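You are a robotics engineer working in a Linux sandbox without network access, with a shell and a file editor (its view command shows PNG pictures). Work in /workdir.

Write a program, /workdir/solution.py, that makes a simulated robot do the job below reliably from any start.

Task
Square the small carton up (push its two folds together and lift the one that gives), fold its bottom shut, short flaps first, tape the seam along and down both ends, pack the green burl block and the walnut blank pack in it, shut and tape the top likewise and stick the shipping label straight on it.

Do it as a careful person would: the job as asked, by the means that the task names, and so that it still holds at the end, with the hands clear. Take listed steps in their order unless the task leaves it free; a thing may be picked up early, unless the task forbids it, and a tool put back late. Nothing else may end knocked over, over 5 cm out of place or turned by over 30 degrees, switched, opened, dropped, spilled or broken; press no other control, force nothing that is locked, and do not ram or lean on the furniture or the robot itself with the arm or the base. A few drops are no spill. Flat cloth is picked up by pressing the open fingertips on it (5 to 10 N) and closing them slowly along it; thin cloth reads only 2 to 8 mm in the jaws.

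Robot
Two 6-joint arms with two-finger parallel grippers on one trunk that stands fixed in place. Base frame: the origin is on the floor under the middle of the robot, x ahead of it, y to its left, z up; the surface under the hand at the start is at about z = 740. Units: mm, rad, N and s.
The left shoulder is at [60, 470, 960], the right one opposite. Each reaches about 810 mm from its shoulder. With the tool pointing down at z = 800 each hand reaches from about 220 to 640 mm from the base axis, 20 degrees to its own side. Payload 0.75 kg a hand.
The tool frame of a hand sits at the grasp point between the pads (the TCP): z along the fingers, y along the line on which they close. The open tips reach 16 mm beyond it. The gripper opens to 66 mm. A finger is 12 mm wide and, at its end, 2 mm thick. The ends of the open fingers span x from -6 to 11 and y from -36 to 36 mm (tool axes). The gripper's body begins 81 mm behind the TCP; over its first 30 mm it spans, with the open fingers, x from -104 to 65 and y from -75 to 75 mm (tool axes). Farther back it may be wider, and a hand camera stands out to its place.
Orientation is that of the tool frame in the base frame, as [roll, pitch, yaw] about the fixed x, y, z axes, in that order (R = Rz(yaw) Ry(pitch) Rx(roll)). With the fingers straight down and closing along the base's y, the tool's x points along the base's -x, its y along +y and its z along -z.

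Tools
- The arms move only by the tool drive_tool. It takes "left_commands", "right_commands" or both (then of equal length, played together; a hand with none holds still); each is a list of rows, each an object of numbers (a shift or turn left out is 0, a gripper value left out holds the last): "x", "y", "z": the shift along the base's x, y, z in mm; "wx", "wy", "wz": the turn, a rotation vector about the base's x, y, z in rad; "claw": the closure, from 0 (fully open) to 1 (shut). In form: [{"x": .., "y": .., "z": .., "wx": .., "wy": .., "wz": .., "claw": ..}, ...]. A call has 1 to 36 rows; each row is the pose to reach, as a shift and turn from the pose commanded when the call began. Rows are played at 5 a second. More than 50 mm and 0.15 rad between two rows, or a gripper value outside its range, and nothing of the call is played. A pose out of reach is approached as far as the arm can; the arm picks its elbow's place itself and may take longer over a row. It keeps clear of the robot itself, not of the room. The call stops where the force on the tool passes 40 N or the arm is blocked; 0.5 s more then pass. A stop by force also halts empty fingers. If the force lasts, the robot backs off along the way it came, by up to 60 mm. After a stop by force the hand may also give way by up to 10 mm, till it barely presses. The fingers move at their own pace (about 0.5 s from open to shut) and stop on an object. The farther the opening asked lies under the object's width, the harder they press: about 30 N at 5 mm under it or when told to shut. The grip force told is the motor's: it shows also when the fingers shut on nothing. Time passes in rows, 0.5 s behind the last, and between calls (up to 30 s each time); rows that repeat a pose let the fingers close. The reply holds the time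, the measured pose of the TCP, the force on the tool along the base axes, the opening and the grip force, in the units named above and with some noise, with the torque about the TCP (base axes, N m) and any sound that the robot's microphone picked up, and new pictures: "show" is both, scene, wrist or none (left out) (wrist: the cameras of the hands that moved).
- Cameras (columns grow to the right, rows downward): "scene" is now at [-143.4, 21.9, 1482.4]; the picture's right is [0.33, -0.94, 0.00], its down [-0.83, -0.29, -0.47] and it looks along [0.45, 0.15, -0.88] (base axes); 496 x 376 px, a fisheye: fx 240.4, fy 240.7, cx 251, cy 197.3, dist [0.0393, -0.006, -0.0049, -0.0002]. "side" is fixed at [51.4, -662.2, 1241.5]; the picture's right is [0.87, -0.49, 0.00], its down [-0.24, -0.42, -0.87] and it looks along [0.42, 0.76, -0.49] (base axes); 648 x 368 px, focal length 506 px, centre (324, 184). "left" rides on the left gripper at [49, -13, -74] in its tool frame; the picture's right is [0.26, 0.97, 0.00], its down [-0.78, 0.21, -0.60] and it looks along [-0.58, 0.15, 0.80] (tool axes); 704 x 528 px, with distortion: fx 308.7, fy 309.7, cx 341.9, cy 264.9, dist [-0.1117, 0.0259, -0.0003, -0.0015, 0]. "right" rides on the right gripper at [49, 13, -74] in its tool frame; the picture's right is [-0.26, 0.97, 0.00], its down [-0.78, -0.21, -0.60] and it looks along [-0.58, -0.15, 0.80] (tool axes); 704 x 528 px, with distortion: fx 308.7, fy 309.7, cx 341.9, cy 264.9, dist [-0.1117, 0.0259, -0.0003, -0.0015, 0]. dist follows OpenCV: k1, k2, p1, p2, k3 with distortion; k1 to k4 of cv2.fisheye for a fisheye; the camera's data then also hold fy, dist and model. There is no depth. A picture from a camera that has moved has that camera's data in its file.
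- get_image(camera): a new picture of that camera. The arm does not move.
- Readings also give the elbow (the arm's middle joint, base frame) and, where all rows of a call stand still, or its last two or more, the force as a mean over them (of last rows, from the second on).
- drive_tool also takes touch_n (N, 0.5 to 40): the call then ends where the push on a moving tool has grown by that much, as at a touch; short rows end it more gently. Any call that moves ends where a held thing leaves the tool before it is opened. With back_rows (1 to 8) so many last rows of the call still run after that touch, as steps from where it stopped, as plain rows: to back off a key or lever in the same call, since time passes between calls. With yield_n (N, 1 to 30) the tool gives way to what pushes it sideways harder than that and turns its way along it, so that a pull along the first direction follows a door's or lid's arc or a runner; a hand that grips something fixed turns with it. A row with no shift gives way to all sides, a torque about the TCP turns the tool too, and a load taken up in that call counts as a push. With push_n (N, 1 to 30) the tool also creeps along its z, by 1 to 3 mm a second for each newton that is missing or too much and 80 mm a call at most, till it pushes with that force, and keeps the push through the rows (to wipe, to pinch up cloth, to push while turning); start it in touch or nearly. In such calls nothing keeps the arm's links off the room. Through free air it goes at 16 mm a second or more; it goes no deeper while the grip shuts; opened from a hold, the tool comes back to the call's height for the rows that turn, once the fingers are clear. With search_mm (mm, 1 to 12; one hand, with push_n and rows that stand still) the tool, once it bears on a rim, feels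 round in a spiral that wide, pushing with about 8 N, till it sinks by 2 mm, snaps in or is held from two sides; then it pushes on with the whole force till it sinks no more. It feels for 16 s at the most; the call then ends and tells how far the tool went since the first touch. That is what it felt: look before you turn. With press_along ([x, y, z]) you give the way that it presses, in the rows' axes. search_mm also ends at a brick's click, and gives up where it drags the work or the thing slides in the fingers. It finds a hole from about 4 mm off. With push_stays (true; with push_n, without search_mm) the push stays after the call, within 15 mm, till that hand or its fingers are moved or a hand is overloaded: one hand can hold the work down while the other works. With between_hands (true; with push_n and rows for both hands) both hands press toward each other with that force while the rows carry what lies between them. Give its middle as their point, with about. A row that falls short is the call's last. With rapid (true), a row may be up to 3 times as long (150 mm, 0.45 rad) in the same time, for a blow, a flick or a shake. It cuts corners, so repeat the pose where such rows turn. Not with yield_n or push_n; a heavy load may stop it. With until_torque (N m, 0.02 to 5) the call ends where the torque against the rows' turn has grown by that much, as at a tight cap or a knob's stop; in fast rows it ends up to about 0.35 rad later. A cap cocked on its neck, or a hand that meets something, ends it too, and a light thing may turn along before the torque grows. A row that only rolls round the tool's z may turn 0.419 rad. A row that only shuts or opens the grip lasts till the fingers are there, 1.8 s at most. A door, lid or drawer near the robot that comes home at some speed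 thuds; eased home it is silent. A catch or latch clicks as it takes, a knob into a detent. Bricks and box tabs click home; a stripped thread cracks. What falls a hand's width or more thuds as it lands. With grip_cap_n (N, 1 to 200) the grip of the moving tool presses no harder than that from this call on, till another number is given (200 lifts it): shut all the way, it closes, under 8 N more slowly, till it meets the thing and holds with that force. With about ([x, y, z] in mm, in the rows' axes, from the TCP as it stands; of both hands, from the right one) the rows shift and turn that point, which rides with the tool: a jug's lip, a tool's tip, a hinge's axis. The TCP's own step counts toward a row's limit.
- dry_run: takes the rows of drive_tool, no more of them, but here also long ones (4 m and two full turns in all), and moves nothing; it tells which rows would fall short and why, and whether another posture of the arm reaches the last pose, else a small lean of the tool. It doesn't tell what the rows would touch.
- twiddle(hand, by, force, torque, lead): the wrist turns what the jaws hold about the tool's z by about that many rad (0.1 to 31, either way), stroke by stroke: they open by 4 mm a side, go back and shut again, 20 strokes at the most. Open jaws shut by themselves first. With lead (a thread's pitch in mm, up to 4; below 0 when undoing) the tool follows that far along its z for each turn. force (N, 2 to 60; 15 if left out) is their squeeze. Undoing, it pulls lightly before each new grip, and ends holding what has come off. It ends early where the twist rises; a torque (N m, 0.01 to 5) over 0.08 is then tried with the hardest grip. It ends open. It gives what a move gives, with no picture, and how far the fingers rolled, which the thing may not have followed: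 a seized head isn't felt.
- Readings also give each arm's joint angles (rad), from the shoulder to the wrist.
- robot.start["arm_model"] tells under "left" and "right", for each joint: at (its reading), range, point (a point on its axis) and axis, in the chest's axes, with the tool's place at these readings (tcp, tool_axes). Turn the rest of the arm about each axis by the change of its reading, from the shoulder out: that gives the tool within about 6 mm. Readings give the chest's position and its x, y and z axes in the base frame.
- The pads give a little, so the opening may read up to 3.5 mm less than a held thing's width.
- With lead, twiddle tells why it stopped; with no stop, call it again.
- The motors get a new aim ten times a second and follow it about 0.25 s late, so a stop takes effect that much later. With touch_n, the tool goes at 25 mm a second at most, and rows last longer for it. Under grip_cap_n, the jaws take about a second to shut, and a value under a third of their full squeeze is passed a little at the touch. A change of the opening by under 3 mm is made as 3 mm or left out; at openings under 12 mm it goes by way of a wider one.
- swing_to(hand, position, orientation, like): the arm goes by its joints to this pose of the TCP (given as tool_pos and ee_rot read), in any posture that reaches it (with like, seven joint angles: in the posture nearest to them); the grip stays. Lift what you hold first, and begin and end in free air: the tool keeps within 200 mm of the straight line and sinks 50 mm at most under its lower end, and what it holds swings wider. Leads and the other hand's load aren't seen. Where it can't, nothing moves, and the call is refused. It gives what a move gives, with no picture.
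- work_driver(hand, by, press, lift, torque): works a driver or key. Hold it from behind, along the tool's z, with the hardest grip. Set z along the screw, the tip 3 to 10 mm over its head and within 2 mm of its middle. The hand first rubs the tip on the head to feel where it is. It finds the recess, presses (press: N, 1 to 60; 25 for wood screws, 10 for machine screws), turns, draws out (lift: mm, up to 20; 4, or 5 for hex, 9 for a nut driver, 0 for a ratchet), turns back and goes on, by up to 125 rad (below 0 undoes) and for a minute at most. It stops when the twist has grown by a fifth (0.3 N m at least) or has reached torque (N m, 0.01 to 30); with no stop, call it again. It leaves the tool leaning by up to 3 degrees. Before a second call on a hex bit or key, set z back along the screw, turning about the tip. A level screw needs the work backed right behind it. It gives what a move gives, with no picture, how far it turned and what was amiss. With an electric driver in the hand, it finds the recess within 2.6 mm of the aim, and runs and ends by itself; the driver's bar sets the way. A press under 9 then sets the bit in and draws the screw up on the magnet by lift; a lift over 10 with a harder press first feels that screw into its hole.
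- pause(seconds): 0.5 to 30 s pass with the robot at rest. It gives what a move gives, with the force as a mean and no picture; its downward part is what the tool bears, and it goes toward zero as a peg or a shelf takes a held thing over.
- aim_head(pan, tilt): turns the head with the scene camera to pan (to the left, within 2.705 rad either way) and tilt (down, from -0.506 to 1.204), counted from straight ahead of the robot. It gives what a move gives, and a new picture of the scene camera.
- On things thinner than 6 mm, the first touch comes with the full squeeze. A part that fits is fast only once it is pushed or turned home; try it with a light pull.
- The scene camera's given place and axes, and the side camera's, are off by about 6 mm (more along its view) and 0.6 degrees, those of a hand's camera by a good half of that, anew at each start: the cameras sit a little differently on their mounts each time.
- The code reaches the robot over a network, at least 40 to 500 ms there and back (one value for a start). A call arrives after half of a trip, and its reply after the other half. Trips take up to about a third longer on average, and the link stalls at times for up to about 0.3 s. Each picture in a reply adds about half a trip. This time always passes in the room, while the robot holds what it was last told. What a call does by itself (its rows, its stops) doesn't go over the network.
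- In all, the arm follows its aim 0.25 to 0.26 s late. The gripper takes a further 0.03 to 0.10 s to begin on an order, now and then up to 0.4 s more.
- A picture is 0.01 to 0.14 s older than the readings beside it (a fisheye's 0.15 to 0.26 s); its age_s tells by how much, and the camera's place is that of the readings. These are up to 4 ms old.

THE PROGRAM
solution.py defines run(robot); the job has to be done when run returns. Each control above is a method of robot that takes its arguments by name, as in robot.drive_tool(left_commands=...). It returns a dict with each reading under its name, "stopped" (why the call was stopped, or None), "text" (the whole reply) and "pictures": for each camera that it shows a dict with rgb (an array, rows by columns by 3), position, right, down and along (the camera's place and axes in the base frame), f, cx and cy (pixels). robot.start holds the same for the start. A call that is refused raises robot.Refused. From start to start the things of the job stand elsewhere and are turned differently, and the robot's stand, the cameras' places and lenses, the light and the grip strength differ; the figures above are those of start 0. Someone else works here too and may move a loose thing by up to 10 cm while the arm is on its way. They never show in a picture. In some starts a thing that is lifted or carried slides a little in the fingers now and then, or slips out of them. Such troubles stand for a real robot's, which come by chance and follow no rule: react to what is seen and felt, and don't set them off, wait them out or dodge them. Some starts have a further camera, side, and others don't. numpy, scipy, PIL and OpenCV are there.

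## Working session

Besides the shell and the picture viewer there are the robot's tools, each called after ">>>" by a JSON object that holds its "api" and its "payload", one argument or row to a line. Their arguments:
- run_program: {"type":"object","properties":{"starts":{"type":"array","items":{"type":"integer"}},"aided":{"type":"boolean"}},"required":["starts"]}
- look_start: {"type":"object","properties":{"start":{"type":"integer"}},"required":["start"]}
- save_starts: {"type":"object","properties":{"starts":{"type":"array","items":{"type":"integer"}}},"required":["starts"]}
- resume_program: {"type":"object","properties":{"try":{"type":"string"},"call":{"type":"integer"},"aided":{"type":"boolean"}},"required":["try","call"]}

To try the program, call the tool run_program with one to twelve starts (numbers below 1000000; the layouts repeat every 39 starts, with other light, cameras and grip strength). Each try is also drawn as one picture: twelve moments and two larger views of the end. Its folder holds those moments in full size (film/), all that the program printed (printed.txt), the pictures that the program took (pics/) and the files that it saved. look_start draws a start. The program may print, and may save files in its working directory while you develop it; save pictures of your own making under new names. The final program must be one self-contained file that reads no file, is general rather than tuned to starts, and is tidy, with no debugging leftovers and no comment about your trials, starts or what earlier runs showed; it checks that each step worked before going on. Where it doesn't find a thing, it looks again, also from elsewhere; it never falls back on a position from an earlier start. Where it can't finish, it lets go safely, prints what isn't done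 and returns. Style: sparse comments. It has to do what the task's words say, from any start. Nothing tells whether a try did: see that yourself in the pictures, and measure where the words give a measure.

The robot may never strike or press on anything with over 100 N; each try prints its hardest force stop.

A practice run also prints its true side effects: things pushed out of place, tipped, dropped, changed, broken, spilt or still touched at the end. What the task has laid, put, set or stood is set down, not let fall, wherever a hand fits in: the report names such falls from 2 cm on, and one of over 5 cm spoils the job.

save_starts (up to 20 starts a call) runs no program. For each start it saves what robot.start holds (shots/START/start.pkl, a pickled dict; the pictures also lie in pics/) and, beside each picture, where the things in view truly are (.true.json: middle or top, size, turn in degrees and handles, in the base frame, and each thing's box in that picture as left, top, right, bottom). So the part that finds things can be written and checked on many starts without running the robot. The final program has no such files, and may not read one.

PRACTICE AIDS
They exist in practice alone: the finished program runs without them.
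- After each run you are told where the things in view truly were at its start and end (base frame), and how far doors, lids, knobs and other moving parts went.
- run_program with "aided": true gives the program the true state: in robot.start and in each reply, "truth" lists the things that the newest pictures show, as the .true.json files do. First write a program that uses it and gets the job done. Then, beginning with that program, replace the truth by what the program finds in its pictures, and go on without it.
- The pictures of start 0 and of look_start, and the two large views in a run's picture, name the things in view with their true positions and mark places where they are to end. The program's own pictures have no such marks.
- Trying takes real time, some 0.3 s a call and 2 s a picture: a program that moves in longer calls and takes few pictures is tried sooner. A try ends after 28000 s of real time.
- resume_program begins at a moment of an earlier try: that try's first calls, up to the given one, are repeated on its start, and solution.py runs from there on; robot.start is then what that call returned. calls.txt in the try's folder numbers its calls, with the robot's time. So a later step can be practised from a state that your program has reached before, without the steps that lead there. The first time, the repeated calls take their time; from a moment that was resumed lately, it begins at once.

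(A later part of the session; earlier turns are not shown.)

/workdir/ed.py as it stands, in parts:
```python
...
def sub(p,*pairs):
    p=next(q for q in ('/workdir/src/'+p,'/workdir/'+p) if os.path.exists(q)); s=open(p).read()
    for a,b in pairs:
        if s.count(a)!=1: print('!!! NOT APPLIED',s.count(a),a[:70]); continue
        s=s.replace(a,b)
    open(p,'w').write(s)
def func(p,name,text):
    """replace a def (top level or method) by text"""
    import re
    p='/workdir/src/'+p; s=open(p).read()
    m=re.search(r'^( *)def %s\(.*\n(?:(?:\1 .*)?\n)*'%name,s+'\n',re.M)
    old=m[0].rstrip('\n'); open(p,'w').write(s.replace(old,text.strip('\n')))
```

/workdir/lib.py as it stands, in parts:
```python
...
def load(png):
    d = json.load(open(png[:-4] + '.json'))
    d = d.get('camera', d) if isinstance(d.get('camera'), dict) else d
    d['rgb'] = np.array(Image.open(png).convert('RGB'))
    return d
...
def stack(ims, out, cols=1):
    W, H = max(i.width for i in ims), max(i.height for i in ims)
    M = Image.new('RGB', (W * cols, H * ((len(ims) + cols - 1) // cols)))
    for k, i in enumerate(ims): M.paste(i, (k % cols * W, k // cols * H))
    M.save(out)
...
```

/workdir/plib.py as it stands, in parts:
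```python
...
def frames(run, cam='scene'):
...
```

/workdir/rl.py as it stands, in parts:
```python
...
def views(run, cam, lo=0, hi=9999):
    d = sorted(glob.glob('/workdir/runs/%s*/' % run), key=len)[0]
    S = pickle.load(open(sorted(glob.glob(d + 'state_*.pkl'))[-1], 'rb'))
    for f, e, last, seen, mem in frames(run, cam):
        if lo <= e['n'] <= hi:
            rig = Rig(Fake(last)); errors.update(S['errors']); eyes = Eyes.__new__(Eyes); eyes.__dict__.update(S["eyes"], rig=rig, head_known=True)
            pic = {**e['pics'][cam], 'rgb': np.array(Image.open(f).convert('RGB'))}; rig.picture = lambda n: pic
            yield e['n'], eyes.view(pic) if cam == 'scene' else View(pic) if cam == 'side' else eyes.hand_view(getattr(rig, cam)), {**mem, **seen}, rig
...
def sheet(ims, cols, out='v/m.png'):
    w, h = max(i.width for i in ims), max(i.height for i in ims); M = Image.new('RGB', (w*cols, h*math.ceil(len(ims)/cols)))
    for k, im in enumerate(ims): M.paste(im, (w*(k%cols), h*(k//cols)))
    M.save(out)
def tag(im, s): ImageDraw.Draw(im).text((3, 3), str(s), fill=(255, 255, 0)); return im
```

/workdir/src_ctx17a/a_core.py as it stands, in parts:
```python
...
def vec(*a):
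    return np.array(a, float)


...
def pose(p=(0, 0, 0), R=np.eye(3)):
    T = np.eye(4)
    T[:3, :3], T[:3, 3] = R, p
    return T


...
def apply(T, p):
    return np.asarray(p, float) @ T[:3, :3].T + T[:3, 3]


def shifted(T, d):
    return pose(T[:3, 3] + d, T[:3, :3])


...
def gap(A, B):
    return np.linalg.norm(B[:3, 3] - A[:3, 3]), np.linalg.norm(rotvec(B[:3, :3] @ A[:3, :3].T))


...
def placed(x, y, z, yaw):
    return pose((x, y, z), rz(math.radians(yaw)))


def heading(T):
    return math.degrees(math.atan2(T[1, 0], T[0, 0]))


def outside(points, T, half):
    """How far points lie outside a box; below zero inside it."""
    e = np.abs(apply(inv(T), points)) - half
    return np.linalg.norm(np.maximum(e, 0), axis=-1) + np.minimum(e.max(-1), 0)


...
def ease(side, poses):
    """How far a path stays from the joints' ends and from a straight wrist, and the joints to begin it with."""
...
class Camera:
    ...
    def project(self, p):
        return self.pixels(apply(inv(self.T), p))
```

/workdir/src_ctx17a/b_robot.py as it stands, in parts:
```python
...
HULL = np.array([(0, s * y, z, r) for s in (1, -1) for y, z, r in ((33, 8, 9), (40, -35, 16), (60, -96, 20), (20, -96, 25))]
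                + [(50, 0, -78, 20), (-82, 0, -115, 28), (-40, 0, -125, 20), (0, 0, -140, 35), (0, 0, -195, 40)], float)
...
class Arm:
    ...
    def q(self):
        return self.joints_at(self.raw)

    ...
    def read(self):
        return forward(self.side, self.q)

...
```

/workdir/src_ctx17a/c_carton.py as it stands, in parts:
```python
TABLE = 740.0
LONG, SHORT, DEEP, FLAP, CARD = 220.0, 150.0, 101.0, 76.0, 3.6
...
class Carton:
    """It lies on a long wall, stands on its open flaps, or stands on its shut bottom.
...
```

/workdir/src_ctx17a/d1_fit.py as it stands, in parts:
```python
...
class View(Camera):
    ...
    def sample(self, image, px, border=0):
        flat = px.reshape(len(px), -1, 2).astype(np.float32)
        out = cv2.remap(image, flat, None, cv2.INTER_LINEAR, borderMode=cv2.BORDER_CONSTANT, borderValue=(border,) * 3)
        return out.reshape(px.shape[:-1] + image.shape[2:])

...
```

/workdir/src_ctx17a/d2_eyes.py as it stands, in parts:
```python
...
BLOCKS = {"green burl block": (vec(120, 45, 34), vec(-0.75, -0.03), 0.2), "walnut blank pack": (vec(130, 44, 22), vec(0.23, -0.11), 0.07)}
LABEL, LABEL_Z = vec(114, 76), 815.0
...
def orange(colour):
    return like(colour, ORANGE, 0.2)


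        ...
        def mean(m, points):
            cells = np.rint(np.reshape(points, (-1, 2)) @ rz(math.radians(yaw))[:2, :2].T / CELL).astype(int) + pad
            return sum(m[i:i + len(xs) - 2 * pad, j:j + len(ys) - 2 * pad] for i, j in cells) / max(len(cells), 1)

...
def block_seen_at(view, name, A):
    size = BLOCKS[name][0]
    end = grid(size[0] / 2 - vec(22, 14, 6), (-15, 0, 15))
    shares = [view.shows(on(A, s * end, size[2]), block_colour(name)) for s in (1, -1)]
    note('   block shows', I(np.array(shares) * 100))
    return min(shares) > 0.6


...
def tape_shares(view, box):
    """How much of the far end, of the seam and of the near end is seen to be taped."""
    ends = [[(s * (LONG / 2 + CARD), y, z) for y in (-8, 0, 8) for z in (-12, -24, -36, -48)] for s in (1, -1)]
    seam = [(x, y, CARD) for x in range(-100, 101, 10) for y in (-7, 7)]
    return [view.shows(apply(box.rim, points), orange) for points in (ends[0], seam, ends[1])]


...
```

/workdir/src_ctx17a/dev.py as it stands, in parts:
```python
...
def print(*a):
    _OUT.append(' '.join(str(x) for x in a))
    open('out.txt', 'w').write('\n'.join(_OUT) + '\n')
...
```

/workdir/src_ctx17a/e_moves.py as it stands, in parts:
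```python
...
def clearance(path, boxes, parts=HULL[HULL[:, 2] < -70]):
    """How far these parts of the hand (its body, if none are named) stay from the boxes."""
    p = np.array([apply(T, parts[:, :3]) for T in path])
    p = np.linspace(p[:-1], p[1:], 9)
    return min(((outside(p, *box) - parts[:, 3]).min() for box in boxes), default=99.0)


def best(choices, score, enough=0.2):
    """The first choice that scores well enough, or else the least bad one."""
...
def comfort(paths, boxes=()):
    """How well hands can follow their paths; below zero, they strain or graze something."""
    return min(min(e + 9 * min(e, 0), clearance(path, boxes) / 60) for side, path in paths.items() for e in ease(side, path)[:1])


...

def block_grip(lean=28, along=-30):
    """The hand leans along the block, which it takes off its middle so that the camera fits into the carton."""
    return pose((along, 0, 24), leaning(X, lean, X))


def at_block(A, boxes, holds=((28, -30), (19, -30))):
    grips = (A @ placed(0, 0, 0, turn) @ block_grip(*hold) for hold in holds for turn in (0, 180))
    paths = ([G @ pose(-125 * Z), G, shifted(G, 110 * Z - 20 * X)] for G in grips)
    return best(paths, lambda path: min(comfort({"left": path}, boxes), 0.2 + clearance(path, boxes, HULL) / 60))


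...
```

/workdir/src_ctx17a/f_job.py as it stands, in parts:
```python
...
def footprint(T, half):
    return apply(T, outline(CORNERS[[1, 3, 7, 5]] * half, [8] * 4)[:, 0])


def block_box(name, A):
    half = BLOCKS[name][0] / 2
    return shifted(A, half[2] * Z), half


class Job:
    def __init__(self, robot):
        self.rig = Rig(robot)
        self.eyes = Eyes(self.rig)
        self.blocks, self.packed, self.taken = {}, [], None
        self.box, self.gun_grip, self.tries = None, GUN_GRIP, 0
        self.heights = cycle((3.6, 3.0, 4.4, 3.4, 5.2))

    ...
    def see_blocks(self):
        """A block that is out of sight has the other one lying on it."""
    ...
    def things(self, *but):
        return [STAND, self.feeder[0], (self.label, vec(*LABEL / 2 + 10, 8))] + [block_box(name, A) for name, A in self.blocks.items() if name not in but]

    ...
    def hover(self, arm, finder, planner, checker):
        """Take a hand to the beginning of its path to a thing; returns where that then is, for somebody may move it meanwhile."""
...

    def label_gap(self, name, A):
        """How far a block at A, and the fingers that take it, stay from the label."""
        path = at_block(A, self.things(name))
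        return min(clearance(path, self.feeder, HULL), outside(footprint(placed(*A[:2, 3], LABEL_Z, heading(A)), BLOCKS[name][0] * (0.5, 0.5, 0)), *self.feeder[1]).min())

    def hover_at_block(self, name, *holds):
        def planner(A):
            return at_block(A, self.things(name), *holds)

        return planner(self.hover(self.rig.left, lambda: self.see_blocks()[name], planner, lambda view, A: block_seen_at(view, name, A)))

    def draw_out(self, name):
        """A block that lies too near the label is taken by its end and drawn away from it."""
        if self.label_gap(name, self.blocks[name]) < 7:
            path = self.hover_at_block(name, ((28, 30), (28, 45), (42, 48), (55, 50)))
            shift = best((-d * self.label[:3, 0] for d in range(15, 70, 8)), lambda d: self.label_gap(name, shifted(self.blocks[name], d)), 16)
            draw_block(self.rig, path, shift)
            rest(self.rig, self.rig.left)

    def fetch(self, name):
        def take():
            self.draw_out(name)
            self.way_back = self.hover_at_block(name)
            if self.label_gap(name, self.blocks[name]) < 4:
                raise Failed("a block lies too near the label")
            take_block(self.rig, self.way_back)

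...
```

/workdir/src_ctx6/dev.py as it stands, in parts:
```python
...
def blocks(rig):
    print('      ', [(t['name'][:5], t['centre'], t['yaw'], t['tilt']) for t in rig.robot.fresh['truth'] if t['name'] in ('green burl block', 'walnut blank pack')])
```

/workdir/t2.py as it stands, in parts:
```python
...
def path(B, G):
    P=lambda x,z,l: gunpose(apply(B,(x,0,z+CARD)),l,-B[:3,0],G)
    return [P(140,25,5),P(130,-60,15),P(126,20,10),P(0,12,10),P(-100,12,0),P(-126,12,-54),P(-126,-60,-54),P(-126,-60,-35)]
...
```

```bash
cd /workdir && python3 - <<'E'
import pickle,numpy as np
for e in pickle.load(open('runs/095_start1014/log.pkl','rb')):
    r=e['reply']
    if (244<=e['n']<=258 or 342<=e['n']<=350) and e['name']!='get_image':
        print(e['n'],e['name'],np.round(r['left_tool_pos']),np.round(r['left_ee_rot'],2),np.round(r['left_contact_force']),r['left_finger_gap'],r['left_grasp_force'],np.round(r['left_joint angles'],2))
E
grep calibrated runs/095_start1014/out.txt; ls runs/095_start1014/pics | head -100 | tr '\n' ' '; ls runs/095_start1014/film
```

```text
246 drive_tool [431. 383. 878.] [-3.11  0.52  1.9 ] [0. 0. 1.] 65.9 0.1 [-0.02  0.18  0.    2.08  0.68  0.86 -1.72]
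248 drive_tool [468. 322. 787.] [3.11 0.54 1.89] [-2.  0. 27.] 65.9 0.1 [ 0.14  0.49  0.    2.    0.96  0.58 -1.91]
249 drive_tool [469. 322. 786.] [3.1  0.54 1.88] [-0.  1. 28.] 0.0 25.5 [ 0.14  0.49  0.    2.    0.96  0.58 -1.92]
250 drive_tool [448. 324. 832.] [-3.1   0.51  1.9 ] [ 0.  0. -2.] 59.6 0.0 [ 0.14  0.35  0.    2.02  0.76  0.71 -1.68]
251 drive_tool [ 240.  485. 1113.] [-3.11 -0.   -3.12] [-1. -0. -1.] 59.6 0.0 [-0.12 -0.57  0.    1.91  0.03  1.8  -0.08]
253 drive_tool [432. 380. 874.] [-3.11  0.52  1.9 ] [ 1.  0. -0.] 65.7 0.1 [-0.02  0.2   0.    2.08  0.69  0.85 -1.72]
255 drive_tool [468. 321. 786.] [3.11 0.54 1.88] [-1.  1. 26.] 65.7 0.1 [ 0.14  0.49  0.    2.01  0.96  0.58 -1.92]
256 drive_tool [470. 322. 786.] [3.1  0.54 1.88] [ 2.  2. 26.] 0.0 25.6 [ 0.14  0.49  0.    2.    0.96  0.57 -1.92]
257 drive_tool [448. 323. 830.] [-3.1   0.51  1.9 ] [-1. -0. -1.] 59.9 0.0 [ 0.14  0.36  0.    2.02  0.76  0.71 -1.68]
258 drive_tool [ 240.  484. 1113.] [-3.12 -0.   -3.12] [ 0.  1. -1.] 59.9 0.0 [-0.11 -0.56  0.    1.91  0.03  1.81 -0.08]
343 drive_tool [432. 379. 877.] [-3.12  0.51  1.9 ] [1. 0. 1.] 65.9 0.1 [-0.01  0.19  0.    2.08  0.68  0.85 -1.71]
345 drive_tool [455. 324. 770.] [-3.12  0.52  1.9 ] [1. 0. 2.] 65.9 0.0 [ 0.14  0.52  0.    2.02  0.95  0.58 -1.91]
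346 drive_tool [455. 324. 768.] [-3.13  0.52  1.9 ] [-0.  0.  3.] 43.5 33.0 [ 0.14  0.52  0.    2.03  0.96  0.57 -1.92]
347 drive_tool [422. 323. 768.] [-3.12  0.52  1.91] [-1.  5. 10.] 43.4 32.8 [ 0.16  0.46  0.    2.15  1.06  0.53 -2.02]
348 drive_tool [421. 322. 767.] [-3.12  0.51  1.9 ] [1. 0. 1.] 62.4 0.1 [ 0.16  0.46  0.    2.15  1.06  0.53 -2.02]
349 drive_tool [402. 379. 874.] [-3.1   0.51  1.9 ] [-0. -0. -2.] 62.4 0.2 [-0.01  0.12  0.    2.19  0.7   0.83 -1.74]
350 drive_tool [ 241.  486. 1116.] [-3.11 -0.   -3.12] [ 0.  0. -1.] 62.4 0.1 [-0.12 -0.56  0.    1.9   0.03  1.81 -0.09]
  calibrated left [ 0.7  0.4 -0.1 -1.8 -0.9 -1.4] [-0.8  0.9  4.1] [-1.3  1.9  2.9] [34 33 46 45 42] [37 39 49 47 52]
  calibrated right [ 0.2 -0.3  0.   2.4  0.3 -1.3] [ 8.3 -9.4  0.8] [-3.3 -1.7 -8.6] [57 58 64 40 47] [63 64 69 41 53]
000_left.json 000_left.png 000_right.json 000_right.png 000_scene.json 000_scene.png 000_side.json 000_side.png 001_left.json 001_left.png 002_right.json 002_right.png 007_scene.json 007_scene.png 008_scene.json 008_scene.png 009_scene.json 009_scene.png 010_scene.json 010_scene.png 011_scene.json 011_scene.png 012_scene.json 012_scene.png 014_left.json 014_left.png 017_left.json 017_left.png 020_left.json 020_left.png 022_left.json 022_left.png 025_left.json 025_left.png 030_right.json 030_right.png 032_right.json 032_right.png 035_right.json 035_right.png 037_right.json 037_right.png 040_right.json 040_right.png 043_scene.json 043_scene.png 044_scene.json 044_scene.png 045_scene.json 045_scene.png 046_scene.json 046_scene.png 047_scene.json 047_scene.png 049_right.json 049_right.png 059_scene.json 059_scene.png 060_scene.json 060_scene.png 071_scene.json 071_scene.png 072_scene.json 072_scene.png 082_scene.json 082_scene.png 083_scene.json 083_scene.png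 105_scene.json 105_scene.png 130_scene.json 130_scene.png 140_scene.json 140_scene.png 146_scene.json 146_scene.png 148_scene.json 148_scene.png 151_scene.json 151_scene.png 161_scene.json 161_scene.png 166_scene.json 166_scene.png 174_scene.json 174_scene.png 175_scene.json 175_scene.png 176_scene.json 176_scene.png 178_right.json 178_right.png 185_left.json 185_left.png 195_left.json 195_left.png 197_left.json 197_left.png 206_left.json 206_left.png 00_0s.png
01_85s.png
02_280s.png
03_414s.png
04_555s.png
05_647s.png
06_774s.png
07_855s.png
08_960s.png
09_971s.png
10_1033s.png
11_1055s.png
```

```bash
cd /workdir && python3 - <<'E'
import pickle,numpy as np
L=pickle.load(open('layouts.pkl','rb'))
print(type(L), len(L)); l=L[0]
print(type(l))
for n,t in (l.items() if isinstance(l,dict) else enumerate(l)):
    if 'carton' not in str(n): print(n,{k:t[k] for k in ('centre','size','yaw') if k in t})
E
sed -n 1,60p mock.py
```

```text
<class 'dict'> 39
<class 'dict'>
gun {}
flat {}
label {}
blocks {}
start {}
import sys,pickle,subprocess,traceback
src=subprocess.getoutput("cat src/a_core.py src/b_robot.py src/c_carton.py src/d1_fit.py src/d2_eyes.py src/e_moves.py src/f_job.py | grep -Ev '^\\s*(note|state|[a-z]?snap)\\('")
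open('/tmp/m.py','w').write(src); exec(compile(src,'/tmp/m.py','exec'))
np.set_printoptions(precision=1,suppress=True,linewidth=200)
LAY=pickle.load(open('layouts.pkl','rb')); W={}; rng=np.random.default_rng(int(sys.argv[1]))
class Bot:
    class Refused(Exception): pass
    def __init__(s,st): s.start=st
    def __getattr__(s,n): return lambda **a: {'pictures':{'scene':None,'left':None,'right':None}}
_init=Arm.__init__; _read,_q=Arm.raw,Arm.q
def init(a,rig,side): a.rig,a.side=rig,side; a._q=_q.fget(a); a.goal=_read.fget(a); a._g=66; _init(a,rig,side)
Arm.__init__=init; Arm.read=property(lambda a:a.goal); Arm.q=property(lambda a:a._q); Arm.force=property(lambda a:-getattr(a,'effort',NO_FORCE)); Arm.opening=property(lambda a:a._g)
def where(): return '/'.join(f.name for f in traceback.extract_stack() if f.filename=='/tmp/m.py' and f.name not in('attempt','go','drive','commands','run','seat','<dictcomp>'))
_commands=Arm.commands
def commands(a,steps):
    out=_commands(a,steps); a._way=[]
    for T,_ in steps: a._q=nearest(a.side,T,a._q); a._way.append(a._q)
    return out
Arm.commands=commands
def low(k,v):
    k=k+' '+where()
    k=k.replace('tip_over/','').replace('fetch/','').replace('square_up/','')
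    if v<W['low'].get(k,1e9): W['low'][k]=v
def play(rig,cmds,gaps,**o):
    n=len(next(iter(cmds.values()))); W['t']+=n/5+0.8; job=W['job']
    ways={a:a._way if a in cmds else [a._q]*n for a in (rig.left,rig.right)}
    for i in range(n):
        (p,r),(c,s)=(a.balls(w[i]) for a,w in ways.items())
        d=(np.linalg.norm(p[:,None]-c,axis=2)-r[:,None]-s).min()
        if d<(-16 if 'fold_long' in where() or 'straddle' in where() else -3): low('arms',d)
        for a,(p,r) in zip(ways,((p,r),(c,s))):
            if a not in cmds: continue
            if margin(ways[a][i])<0.03: low('margin '+a.side,100*margin(ways[a][i]))
            boxes={'feeder':job.feeder[0],'tongue':job.feeder[1],'platform':(pose((-32,0,783)),vec(210,605,50))} if hasattr(job,'feeder') else {}
            if 'label' in where(): boxes.pop('tongue')
            if not any(k in where() for k in('take_block','put','draw_block')): boxes.update({n[:5]:block_box(n,A) for n,A in W['blocks'].items()})
            for k,b in boxes.items():
                d=(outside(p,*b)-r).min()
                if d<3: low(k+' '+a.side,d)
    for a,g in gaps.items():
        if g is not None: a._g=g or (2 if 'flap' in where() or 'label' in where() else 22)
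    if 'touch_n' in o:
        for a in cmds: a.goal=shifted(a.goal,-14*Z)
        return 'as much as was asked'
    return ''
Rig.play=play
def swing(rig,a,T,like=None): a.lost=False
Rig.swing=swing
Eyes.head_known=True; Eyes.view=lambda e,p:None; Eyes.calibrate_head=lambda e,p:True; Eyes.__init__=lambda e,rig:setattr(e,'rig',rig); Eyes.hand_view=lambda e,a:None; Eyes.calibrate_arm=lambda e,s,v,m:len(v)<4 and low('views '+s,len(v))
def jitter(T,mm=6,deg=2.5): return placed(*(T[:2,3]+rng.normal(0,mm,2)),T[2,3],heading(T)+rng.normal(0,deg))
find_table_edge=lambda v:{200:230,250:264,300:312}[W['edge']]; find_label=lambda v:W['label']; find_gun=lambda v:W['gun']; find_flat=lambda v:W['flat']
def find_block(v,n,floor,*a): A=W['blocks'].get(n); return A if A is not None and abs(A[2,3]-floor)<5 else None
def find_carton(v,box,**k):
    if 'see_tube' in where(): return Carton.at('lying',W['flat'],angle=W.get('angle',2)),0.8
    if box.stance=='lying' and box.angle<9: return box,0.8
    return Carton.at(box.stance,jitter(box.base,3,1.2),box.flaps,box.angle if box.angle<60 else 90),0.8 if box.stance!='lying' or not 'tip_over' in where() else 0.6
def wrap(name,after):
    f=globals()[name]
    def g(*a,**k): r=f(*a,**k); after(*a,**k); return r
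    globals()[name]=gTraceback (most recent call last):
  File "<stdin>", line 6, in <module>
TypeError: argument of type 'int' is not iterable
```

```bash
cd /workdir && python3 - <<'E'
from rl import *
ims=[]
for f,e,*_ in frames('095_start1014','left'):
    if e['n']==247: ims.append(Image.open(f).convert('RGB'))
for f,e,*_ in frames('095_start1014','scene'):
    if e['n']==245: ims.append(Image.open(f).convert('RGB').crop((60,90,300,270)).resize((704,528),Image.BICUBIC))
sheet(ims,2)
E
```

```text
(no output)
```

View /workdir/v/m.png

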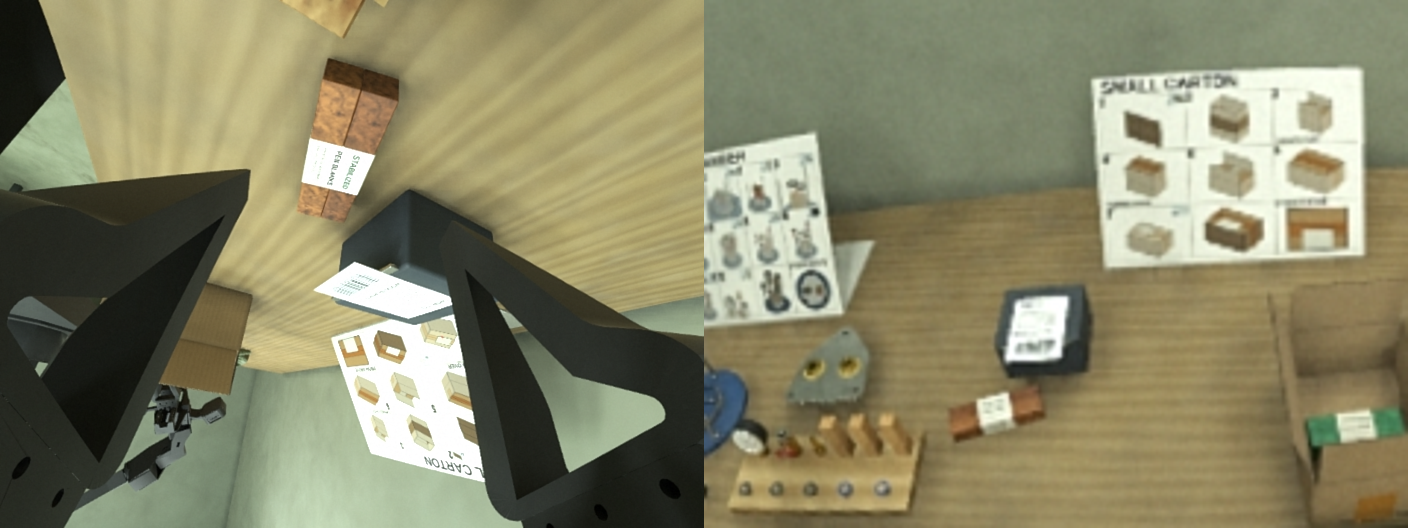

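```bash
cd /workdir && python3 - <<'E'
import pickle,json,glob,numpy as np
out={}
for s in range(0,140):
    T={}
    for f in glob.glob(f'shots/{s}/pics/*.true.json'):
        d=json.load(open(f)); d=d if isinstance(d,list) else d.get('things',d)
        for t in d: T[(t['name'],tuple(t.get('centre',t.get('top',()))))]=t
    if s==0:
        for k,t in T.items():
            if 'carton' not in k[0]: print(k,t.get('size'))
    b=[k[1] for k in T if k[0]=='fittings board']; p=[k[1] for k in T if k[0]=='maple pen blank']
    if b: out[s%39]=b[0][:2]
    elif p: q=min(p,key=lambda c:c[1]); out.setdefault(s%39,(q[0]-32,q[1]+125))
print(len(out),out); pickle.dump(out,open('boards.pkl','wb'))
L=pickle.load(open('layouts.pkl','rb')); print(L[0].keys(),L[0]['blocks'],L[0]['label'])
E
sed -n 60,120p mock.py; cat plib.py | head -20
```

```text
('green burl block', (359.0, 233.0, 757.0)) [120.0, 45.0, 34.0]
('walnut blank pack', (454.0, 294.0, 751.0)) [130.0, 44.0, 22.0]
('shipping label', (547.0, 231.0, 815.0)) [76.0, 114.0, 0.0]
('maple pen blank', (397.0, 415.0, 785.0)) [20.0, 20.0, 80.0]
('label feeder', (573.0, 231.0, 777.0)) [120.0, 118.0, 75.0]
39 {0: (365.0, 540.0), 1: (315.0, 440.0), 2: (365.0, 540.0), 3: (315.0, 440.0), 4: (365.0, 440.0), 5: (415.0, 540.0), 6: (365.0, 440.0), 7: (315.0, 490.0), 8: (365.0, 490.0), 9: (415.0, 490.0), 10: (315.0, 390.0), 11: (365.0, 440.0), 12: (315.0, 490.0), 13: (365.0, 490.0), 14: (365.0, 540.0), 15: (365.0, 540.0), 16: (365.0, 540.0), 17: (365.0, 440.0), 18: (365.0, 540.0), 19: (365.0, 440.0), 20: (315.0, 590.0), 21: (365.0, 540.0), 22: (315.0, 390.0), 24: (365.0, 540.0), 25: (365.0, 440.0), 26: (315.0, 440.0), 27: (315.0, 490.0), 28: (365.0, 440.0), 29: (365.0, 490.0), 31: (365.0, 540.0), 32: (365.0, 590.0), 33: (315.0, 490.0), 34: (315.0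, 490.0), 35: (365.0, 340.0), 36: (315.0, 490.0), 37: (365.0, 440.0), 38: (315.0, 490.0), 23: (365.0, 440.0), 30: (365.0, 340.0)}
dict_keys(['gun', 'flat', 'label', 'blocks', 'start', 'edge', 'kit']) {'green burl block': array([[ 2.07911691e-01,  9.78147601e-01,  0.00000000e+00,
         3.59000000e+02],
       [-9.78147601e-01,  2.07911691e-01,  0.00000000e+00,
         2.33000000e+02],
       [ 0.00000000e+00,  0.00000000e+00,  1.00000000e+00,
         7.40000000e+02],
       [ 0.00000000e+00,  0.00000000e+00,  0.00000000e+00,
         1.00000000e+00]]), 'walnut blank pack': array([[ 2.58819045e-01,  9.65925826e-01,  0.00000000e+00,
         4.54000000e+02],
       [-9.65925826e-01,  2.58819045e-01,  0.00000000e+00,
         2.94000000e+02],
       [ 0.00000000e+00,  0.00000000e+00,  1.00000000e+00,
         7.40000000e+02],
       [ 0.00000000e+00,  0.00000000e+00,  0.00000000e+00,
         1.00000000e+00]])} [[  1.  -0.   0. 547.]
 [  0.   1.   0. 231.]
 [  0.   0.   1. 815.]
 [  0.   0.   0.   1.]]
    globals()[name]=g
wrap('drag',lambda rig,C,D,p,b,o=0:W.update(flat=jitter(shifted(D,10*Y),4,1.5))); wrap('turn_gun',lambda rig,way:W.update(gun=jitter(W['goal'],3,2)))
wrap('crack_open',lambda *a:W.update(angle=18,flat=shifted(W['flat'],14*Y))); wrap('overbend',lambda *a:W.update(angle=90,flat=shifted(W['flat'],18*Y)))
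_fetch=Job.fetch
def fetch(j,n): _fetch(j,n); W["blocks"].pop(n); W["held"]=n
Job.fetch=fetch
def put(rig,path):
    if 'clear_blocks' in where(): W['pl']=1; (n,A),=W['blocks'].items(); W['blocks'][W['held']]=shifted(A,BLOCKS[n][0][2]*Z)
wrap('put_block',put)
_sv=Job.shove
def sv(j,B): low('shove%s'%B[:2,3],0); _sv(j,B)
Job.shove=sv
_do=Job.draw_out
def do(j,n): W['dn']=n; _do(j,n)
Job.draw_out=do
wrap('draw_block',lambda rig,p,d:(W['blocks'].update({W['dn']:shifted(W['blocks'][W['dn']],d)}),low('drew',np.linalg.norm(d))))
press_roller=lambda rig,way,f:-16*way*-1
class V:
    hidden=np.zeros((2,2)); image=np.ones((2,2,3))
    def project(s,p): return p
    def sample(s,m,p): return (p[...,0]>W['edge']).astype(float)
_parking=parking; parking=lambda v,A,C:_parking(V(),A,C)
exec(open('mock_extra.py').read())
_shut=Job.shut
def shut(j,B): j.spots=getattr(j,'spots',[])+[np.round([*B[:2,3],heading(B)])]; _shut(j,B)
Job.shut=shut
for s in map(int,sys.argv[2:] or range(39)):
    W.clear(); W.update(LAY[s],low={},t=0); W['blocks']=dict(W['blocks']); job=W['job']=Job(Bot(W['start'])); out=[]
    for name,step in job.steps():
        try: step()
        except Failed as e:
            out.append('FAIL %s in %s'%(e,'/'.join(f.name for f in traceback.extract_tb(e.__traceback__)[1:-1]))); break
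    if hasattr(job,'spots'): print(s,'spots',*job.spots)
    print(s,'P'*bool(W.get('pl')),*out,*('%s %.0f;'%(k.replace('seal/',''),v) for k,v in W['low'].items()))
from lib import *
import time
for f in ('b_robot','c_carton','d1_fit','d2_eyes','e_moves'): exec(open('/workdir/src/%s.py'%f).read())
class Fake:
    def __init__(s,st): s.start=st
def shot(s):
    st=pickle.load(open(f'shots/{s}/start.pkl','rb')); return Eyes(Rig(Fake(st))),st['pictures']['scene'],{t['name']:t for t in json.load(open(f'shots/{s}/pics/000_scene.true.json'))['things']}
def draw(view,edges,p,half=60,sc=5,solids=None):
    u,v=view.project(np.array(p,float)).astype(int); rgb=view.rgb.copy(); rgb[view.hidden>0]//=2; rgb[view.hidden>0,2]+=60
    im=Image.fromarray(rgb).crop((u-half,v-half,u+half,v+half)).resize((int(2*half*sc),)*2,Image.BICUBIC); d=ImageDraw.Draw(im)
    if solids is not None: edges=edges[~screened(view.T[:3,3],edges.mean(1),solids)]
    for a,b in (view.project(edges)-(u-half,v-half)+.5)*sc: d.line([*(a*.8+b*.2),*(a*.2+b*.8)],fill=(0,255,255))
    return im

NAMES = ['front', 'left', 'back', 'right']
def truth_carton(seen, mem):
    get = lambda n, d=0: mem['small carton ' + n]['now'] if 'small carton ' + n in mem else d
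    ang = next((seen['small carton %s wall' % n]['now'] if n != 'back' else 180 - seen['small carton back wall']['now'] for n in NAMES[1:] if 'small carton %s wall' % n in seen), get('left wall', 90))
    up, lo = [get(n + ' top flap') for n in NAMES], [get(n + ' bottom flap') for n in NAMES]
    names = ['small carton'] + ['small carton %s wall' % n for n in NAMES[1:]] + ['small carton %s %s flap' % (n, e) for e in ('top', 'bottom') for n in NAMES]
```

```bash
cd /workdir && cat > q77.py <<'E'
import sys,pickle,subprocess
src=subprocess.getoutput("cat src/a_core.py src/b_robot.py src/c_carton.py src/d1_fit.py src/d2_eyes.py src/e_moves.py src/f_job.py | grep -Ev '^\\s*(note|state|[a-z]?snap)\\('")
exec(src)
LAY=pickle.load(open('layouts.pkl','rb')); BO=pickle.load(open('boards.pkl','rb')); rng=np.random.default_rng(1)
class R_: left=None
rest=lambda *a:None
n=bad=drew=0
for s in range(int(sys.argv[1]),39,2):
  l=LAY[s]; bx,by=BO[s]
  pens=[(pose((bx+32,by-125+45*k,785)),vec(10,10,40)) for k in range(3)]; board=(pose((bx,by,755)),vec(60,150,15))
  for name in BLOCKS:
    for trial in range(int(sys.argv[2])):
      j=Job.__new__(Job); j.rig=R_(); j.label=l['label']; j.blocks=dict(l['blocks']); j.grips=[]
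      j.feeder=[(j.label @ pose((26, 0, -38)), vec(59, 60, 38)), (j.label, vec(*LABEL / 2, 1))]
      if trial:
        a=rng.uniform(0,6.28); A=shifted(j.blocks[name],rng.uniform(40,100)*vec(math.cos(a),math.sin(a),0)); p=footprint(*block_box(name,A))-10*Z
        if min(outside(p,*b).min() for b in [board,j.feeder[0]]+[block_box(m,B) for m,B in j.blocks.items() if m!=name])<8 or p[:,0].min()<l['edge']+10 or p[:,1].min()<40: continue
        j.blocks[name]=A
      j.free_to=max(footprint(*block_box(m,B))[:,1].max() for m,B in [*j.blocks.items(),*l['blocks'].items()])
      j.hover=lambda arm,f,p,c:j.blocks[name]
      paths=[]
      def draw_block(rig,path,shift): paths.append(('draw',[path[0],path[1],shifted(path[1],shift),shifted(path[0],shift)])); j.blocks[name]=shifted(j.blocks[name],shift)
      def take_block(rig,path): paths.append(('take',path))
      def persist(arm,f):
        for _ in range(3):
          try: return f()
          except Failed: pass
      j.persist=persist; A0=j.blocks[name]; j.fetch(name); n+=1; drew+=len(paths)>1
      cs=[(k,clearance(p,pens,HULL),clearance(p,[board],HULL),clearance(p,j.feeder,HULL),100*ease('left',p)[0]) for k,p in paths]
      if min(min(c[1:]) for c in cs)<0 or paths[-1][0]!='take': bad+=1; print(s,name[:5],trial,np.round(A0[:2,3]),round(heading(A0)),*['%s pen %.0f board %.0f feeder %.0f ease %.0f;'%c for c in cs])
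print(n,'drew',drew,'bad',bad)
E
(python3 q77.py 0 7 > /tmp/a.txt & python3 q77.py 1 7 > /tmp/b.txt; wait); cat /tmp/a.txt /tmp/b.txt | cut -c1-200
```

```text
0 walnu 0 [454. 294.] -75 draw pen -22 board 19 feeder 42 ease 30; take pen 58 board 53 feeder 28 ease 30;
2 green 1 [536. 128.] 54 draw pen 197 board 190 feeder -26 ease -900; take pen 238 board 226 feeder 47 ease 13;
12 walnu 2 [345. 305.] 4 take pen -6 board -5 feeder 68 ease 23;
22 walnu 2 [397. 209.] 21 take pen -1 board 0 feeder 39 ease 30;
28 green 5 [339. 252.] 4 take pen 24 board -2 feeder 102 ease 30;
120 drew 11 bad 5
3 walnu 1 [387. 259.] 10 take pen -6 board -5 feeder 35 ease 30;
23 green 0 [478. 152.] 83 draw pen -17 board 13 feeder 18 ease 30; take pen 82 board 81 feeder 19 ease 30;
23 green 1 [498. 113.] 83 draw pen 48 board 48 feeder -17 ease 30; take pen 109 board 109 feeder 21 ease 30;
25 walnu 5 [480. 164.] -88 draw pen -15 board -8 feeder 22 ease 30; take pen 73 board 76 feeder 24 ease 30;
109 drew 15 bad 4
```

```bash
cd /workdir && cat > /tmp/e3.py <<'E'
import sys; sys.path.insert(0,'/workdir')
from ed import *
func('e_moves.py','at_block','''
def at_block(A, boxes, tried=(), holds=LIFTING):
    """The hand's way down to a block and up again. A grip that has been tried gives way to any other that will do."""
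    def score(path):
        tries = sum(np.less(gap(path[1], G), (8, 0.08)).all() for G in tried)
        return min(comfort({"left": path}, boxes), 0.2 + clearance(path, boxes, HULL) / 60, 0.2 / 2 ** tries)

    grips = (A @ placed(0, 0, 0, turn) @ block_grip(*hold) for hold in holds for turn in (0, 180))
    return best(([G @ pose(-125 * Z), G, shifted(G, 110 * Z - 20 * X)] for G in grips), score)
''')
sub('e_moves.py',('def block_grip(','''LIFTING, DRAWING = ((28, -30), (19, -30)), ((28, 30), (19, 0), (0, 30), (28, 45), (-19, -40), (10, 48), (42, 48), (55, 50))


def block_grip('''))
func('f_job.py','label_gap','''
    def label_gap(self, name, A, path=None):
        """How far a block at A, and the fingers that take it, stay from the label."""
        passing = footprint(placed(*A[:2, 3], LABEL_Z, heading(A)), BLOCKS[name][0] * (0.5, 0.5, 0))
        return min(clearance(path or at_block(A, self.things(name)), self.feeder, HULL), outside(passing, *self.feeder[1]).min())
''')
func('f_job.py','hover_at_block','''
    def hover_at_block(self, name, holds, *boxes):
        def planner(A):
            return at_block(A, [*self.things(name), *boxes], self.grips, holds)

        path = planner(self.hover(self.rig.left, lambda: self.see_blocks()[name], planner, lambda view, A: block_seen_at(view, name, A)))
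        self.grips.append(path[1])
        return path
''')
sub('f_job.py',
('''        """A block that lies too near the label is taken by its end and drawn away from it."""''','''        """A block that lies too near the label is drawn away from it. Tall things may stand to the left of the blocks."""'''),
('''            path = self.hover_at_block(name, ((28, 30), (28, 45), (42, 48), (55, 50)))''',
'''            edge = max(footprint(*block_box(*block))[:, 1].max() for block in self.blocks.items())
            path = self.hover_at_block(name, DRAWING, (placed(400, edge + 325, TABLE, 0), vec(300, 300, 85)))'''),
('''self.way_back = self.hover_at_block(name)
            if self.label_gap(name, self.blocks[name]) < 4:''','''self.way_back = self.hover_at_block(name, LIFTING)
            if self.label_gap(name, self.blocks[name], self.way_back) < 4:'''),
('self.blocks, self.packed, self.taken = {}, [], None','self.blocks, self.packed, self.grips, self.taken = {}, [], [], None'))
E
python3 /tmp/e3.py; (python3 q77.py 0 14 > /tmp/a.txt & python3 q77.py 1 14 > /tmp/b.txt; wait); cat /tmp/a.txt /tmp/b.txt | cut -c1-200
```

```text
12 walnu 6 [355. 299.] 4 take pen -0 board 1 feeder 58 ease 24;
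18 walnu 9 [333. 347.] -2 take pen 39 board -0 feeder 123 ease 14;
20 walnu 9 [411. 408.] 14 take pen 9 board -2 feeder 38 ease 19;
22 walnu 11 [419. 221.] 21 take pen 8 board -8 feeder 39 ease 30;
226 drew 25 bad 4
25 walnu 4 [466. 292.] -88 take pen -3 board -5 feeder 36 ease 30;
25 walnu 7 [502. 181.] -88 draw pen 32 board 40 feeder -14 ease 30; take pen 65 board 55 feeder 23 ease 30;
37 walnu 3 [333. 253.] -10 take pen 32 board -10 feeder 108 ease 24;
199 drew 30 bad 3
```

```bash
cd /workdir && sed -n '/== 5/,/== 6/p' runs/095_start1052/out.txt | grep -v "gun \[" | cut -c1-120 | head -64; python3 - <<'E'
from rl import *
ims=[]
for f,e,*_ in frames('095_start1052','scene'):
    if 204<=e['n']<=214 or 280<=e['n']<=290: ims.append(tag(Image.open(f).convert('RGB').crop((180,150,320,290)).resize((420,420),Image.BICUBIC),e['n']))
sheet([ims[0],ims[-1]],2)
E
```

```text
== 5 tape the bottom: call 152 t=377
[154 t377] see flaps [349 -120 -26 87 0 92 89 89 90] 0.72 true ?
   gun shows 5215 5030
[162 t399] hover: ? g22 e[0 1 2] F[-4 0 -5] M[1 9 8]
   close [-0.7  1.3 -0.6  0.1  0.6 -0.7] 0.88
   sight [112 -6 42]
     load 0.0 at 0.0
     load -0.2 at 5.0
     load -0.3 at 10.0
     load 0.4 at 15.0
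     load 1.6 at 20.0
     load 4.3 at 15.4
     load 6.3 at 17.8
     load 6.6 at 14.7
     load 6.0 at 10.8
     load 5.1 at 8.4
[173 t413] pressed: ? g22 e[-6 9 -3] F[1 -3 -5] M[-44 -73 -1]
   close [-0.9  1.  -0.7  0.2  0.5 -0.8] 0.83
   sight [126 5 -37]
[176 t419] edge: ? g22 e[-9 14 -11] F[1 0 -5] M[-1 -3 1]
   close [-0.8  1.2 -0.7  0.2  0.5 -0.7] 0.84
   sight [117 5 9]
     slack -1.0+21.3 F [4 2 -3]
     slack 7.0+20.3 F [4 3 -2]
     slack 15.0+14.3 F [4 1 0]
     slack 23.0+7.6 F [4 0 3]
     slack 30.6+1.1 F [3 0 6]
[183 t427] on top: ? g22 e[-6 10 -3] F[3 0 6] M[12 55 4]
   close [-0.6  1.2 -0.8  0.3  0.4 -0.5] 0.62
   sight [9 -2 5]
     slack -1.0+10.4 F [3 2 0]
     slack 7.0+2.5 F [1 0 5]
     slack 9.5+-0.2 F [1 0 7]
[188 t434] half: ? g22 e[-7 11 -2] F[1 0 7] M[19 65 12]
     slack -6.0+4.1 F [-3 4 20]
     slack -1.9+0.3 F [-2 4 23]
     slack -1.0+1.8 F [2 2 3]
     slack 0.8+-0.2 F [2 2 6]
[195 t450] near end: ? g22 e[-7 10 -1] F[2 2 6] M[27 57 6]
     slack -1.0+-1.9 F [-5 5 -4]
     slack -2.9+0.1 F [-2 0 -6]
[200 t465] seated: ? g22 e[4 7 -7] F[-2 0 -6] M[38 68 7]
[201 t468] near wall: ? g22 e[4 7 -3] F[-3 2 -4] M[22 57 -6]
  [202] heard: snap
[214 t501] see flaps [349 -119 -27 88 1 91 90 89 90] 0.70 true ?
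  tape seam 1.00 near 0.25
  FAILED: the tape doesn't cover the seam and both ends
[222 t514] see flaps [348 -118 -27 89 0 83 95 80 90] 0.73 true ?
  tape seam 1.00 near 0.25
[224 t514] see flaps [348 -118 -27 90 0 82 90 81 71] 0.71 true ?
     slack -6.0+2.5 F [-2 2 24]
     slack -3.5+0.3 F [-3 2 25]
[233 t536] see flaps [347 -122 -26 90 1 82 90 81 71] 0.74 true ?
   gun shows 5342 5186
[241 t558] hover: ? g22 e[-2 0 1] F[-4 -2 -6] M[2 9 7]
   close [-0.4  0.1 -1.   0.5  0.4 -0.6] 0.48
   sight [109 -8 42]
     load 0.0 at 0.0
     load 0.0 at 5.0
     load 0.1 at 10.0
     load 0.8 at 15.0
     load 1.7 at 20.0
     load 4.2 at 15.1
     load 4.4 at 17.8
```

View /workdir/v/m.png

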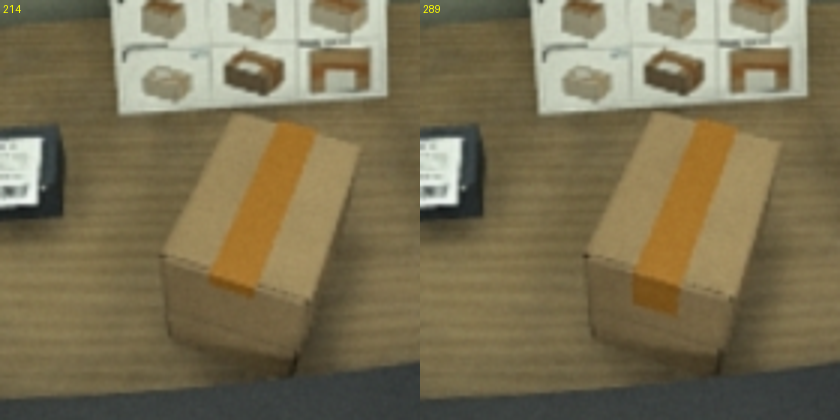

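```bash
cd /workdir && cat > q78.py <<'E'
from rl import *
import sys,re
ims=[]
def unwrap(v,rgb,rim,s,sc):
    ys=np.arange(-60,60,1.); zs=np.arange(30,-100,-1.)
    Y_,Z_=np.meshgrid(ys,zs)
    P=np.stack([s*(LONG/2+CARD-np.maximum(Z_,0)),s*Y_,np.minimum(Z_,0)+CARD],-1)
    px=((v.project(apply(rim,P))+0.25*(sc>1))*sc).astype(np.float32)
    im=cv2.remap(rgb,px,None,cv2.INTER_CUBIC).astype(float); im[30:]*=150/im[40:120,10:110,0].mean()
    im=Image.fromarray(im.clip(0,255).astype(np.uint8)); d=ImageDraw.Draw(im)
    for z in (0,-25,-50,-75): d.line([0,30-z,8,30-z],fill=(0,255,255))
    return im
for d in sorted(glob.glob('runs/%s*'%sys.argv[1])):
    run=d[5:]; s=open(f'{d}/out.txt').read()
    for m in re.finditer(r'\[(\d+) t\d+\] see (\w+) \[(.*?)\] .*\n  tape (.*)\n  tape far',s):
        n=int(m[1]); box=Carton('on flaps' if m[2]=='flaps' else 'on bottom',[float(x) for x in m[3].split()])
        fs={e['n']:f for f,e,*_ in frames(run,'right')}
        for k,v,tr,rig in views(run,'right',n,n+5): ims.append(tag(unwrap(v,np.array(Image.open(fs[k]).convert('RGB')),box.rim,1,2),run[9:]+' far '+m[2]))
        for k,v,tr,rig in views(run,'scene',n,n): ims.append(tag(unwrap(v,v.rgb,box.rim,-1,1),'near'))
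sheet(ims,8)
E
python3 q78.py 095
```

```text
(no output)
```

View /workdir/v/m.png

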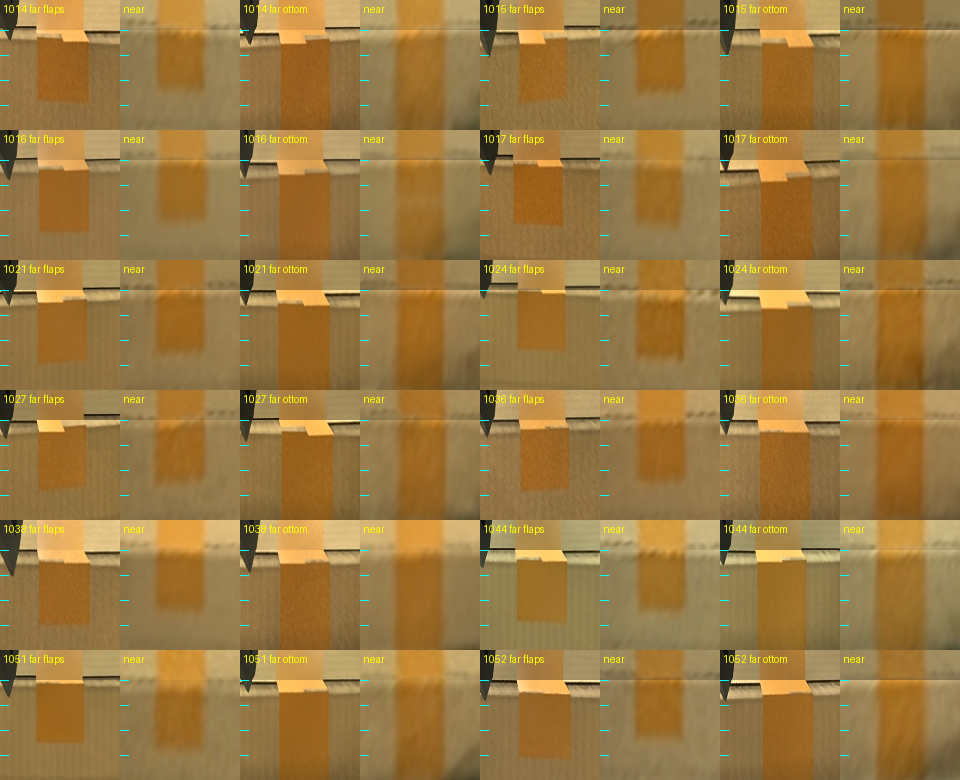

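```bash
cd /workdir && cat > q79.py <<'E'
from rl import *
import sys,re
def prof(v,rim,s):
    zs=np.arange(-10,-50,-4.)
    P=lambda ys:v.sample(v.image,v.project(apply(rim,[[(s*(LONG/2+CARD),y,z) for y in ys] for z in zs])))
    return ''.join(str(int(min(9,x*10))) for x in orange(P((-8,0,8))).mean(1))
for d in sorted(glob.glob('runs/%s*'%sys.argv[1])):
    run=d[5:]; s=open(f'{d}/out.txt').read(); o=[]
    for m in re.finditer(r'\[(\d+) t\d+\] see (\w+) \[(.*?)\] .*\n  tape (.*)\n',s):
        n=int(m[1]); box=Carton('on flaps' if m[2]=='flaps' else 'on bottom',[float(x) for x in m[3].split()])
        o.append('|')
        for k,v,tr,rig in views(run,'right',n,n+5): o.append('far '+prof(v,box.rim,1)+' %.2f'%tape_shares(v,box)[0])
        for k,v,tr,rig in views(run,'scene',n,n): o.append('near '+prof(v,box.rim,-1)+' %.2f'%tape_shares(v,box)[2])
    print(run[9:],*o)
E
python3 q79.py 095
```

```text
1014 | far 9999999999 1.00 near 9999999999 1.00 | far 7889999999 1.00 near 9999999999 1.00
1015 | far 8999999999 1.00 near 7788888888 1.00 | far 2989999988 1.00 near 4667787777 1.00
1016 | far 9999999999 1.00 near 8999999999 1.00 | far 4999999999 1.00 near 9999987668 1.00
1017 | far 8787877787 1.00 near 9999999999 1.00 | far 3396888899 0.92 near 8888888888 1.00
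1021 | far 9999999999 1.00 near 6787777778 1.00 | far 2788888888 1.00 near 5667888888 1.00
1024 | far 9999999999 1.00 near 5577788866 0.92 | far 2688999999 0.92 near 6778877777 1.00
1027 | far 9999999999 1.00 near 8899999999 1.00 | far 6888998899 1.00 near 8999999999 1.00
1036 | far 9999999999 1.00 near 9999999999 1.00 | far 8999999999 1.00 near 6778888899 1.00
1038 | far 9999999999 1.00 near 9999999999 1.00 | far 7999999999 1.00 near 8999999999 1.00
1044 | far 9999999999 1.00 near 9999999999 1.00 | far 9999999999 1.00 near 9999999999 1.00
1051 | far 9889888888 1.00 near 9999999999 1.00 | far 8888888888 1.00 near 9999999999 1.00
1052 | near 9710000000 0.25 | near 7200000000 0.25 | far 6999999999 1.00 near 7777887889 1.00 | far 5899999999 1.00 near 5788889999 1.00
```

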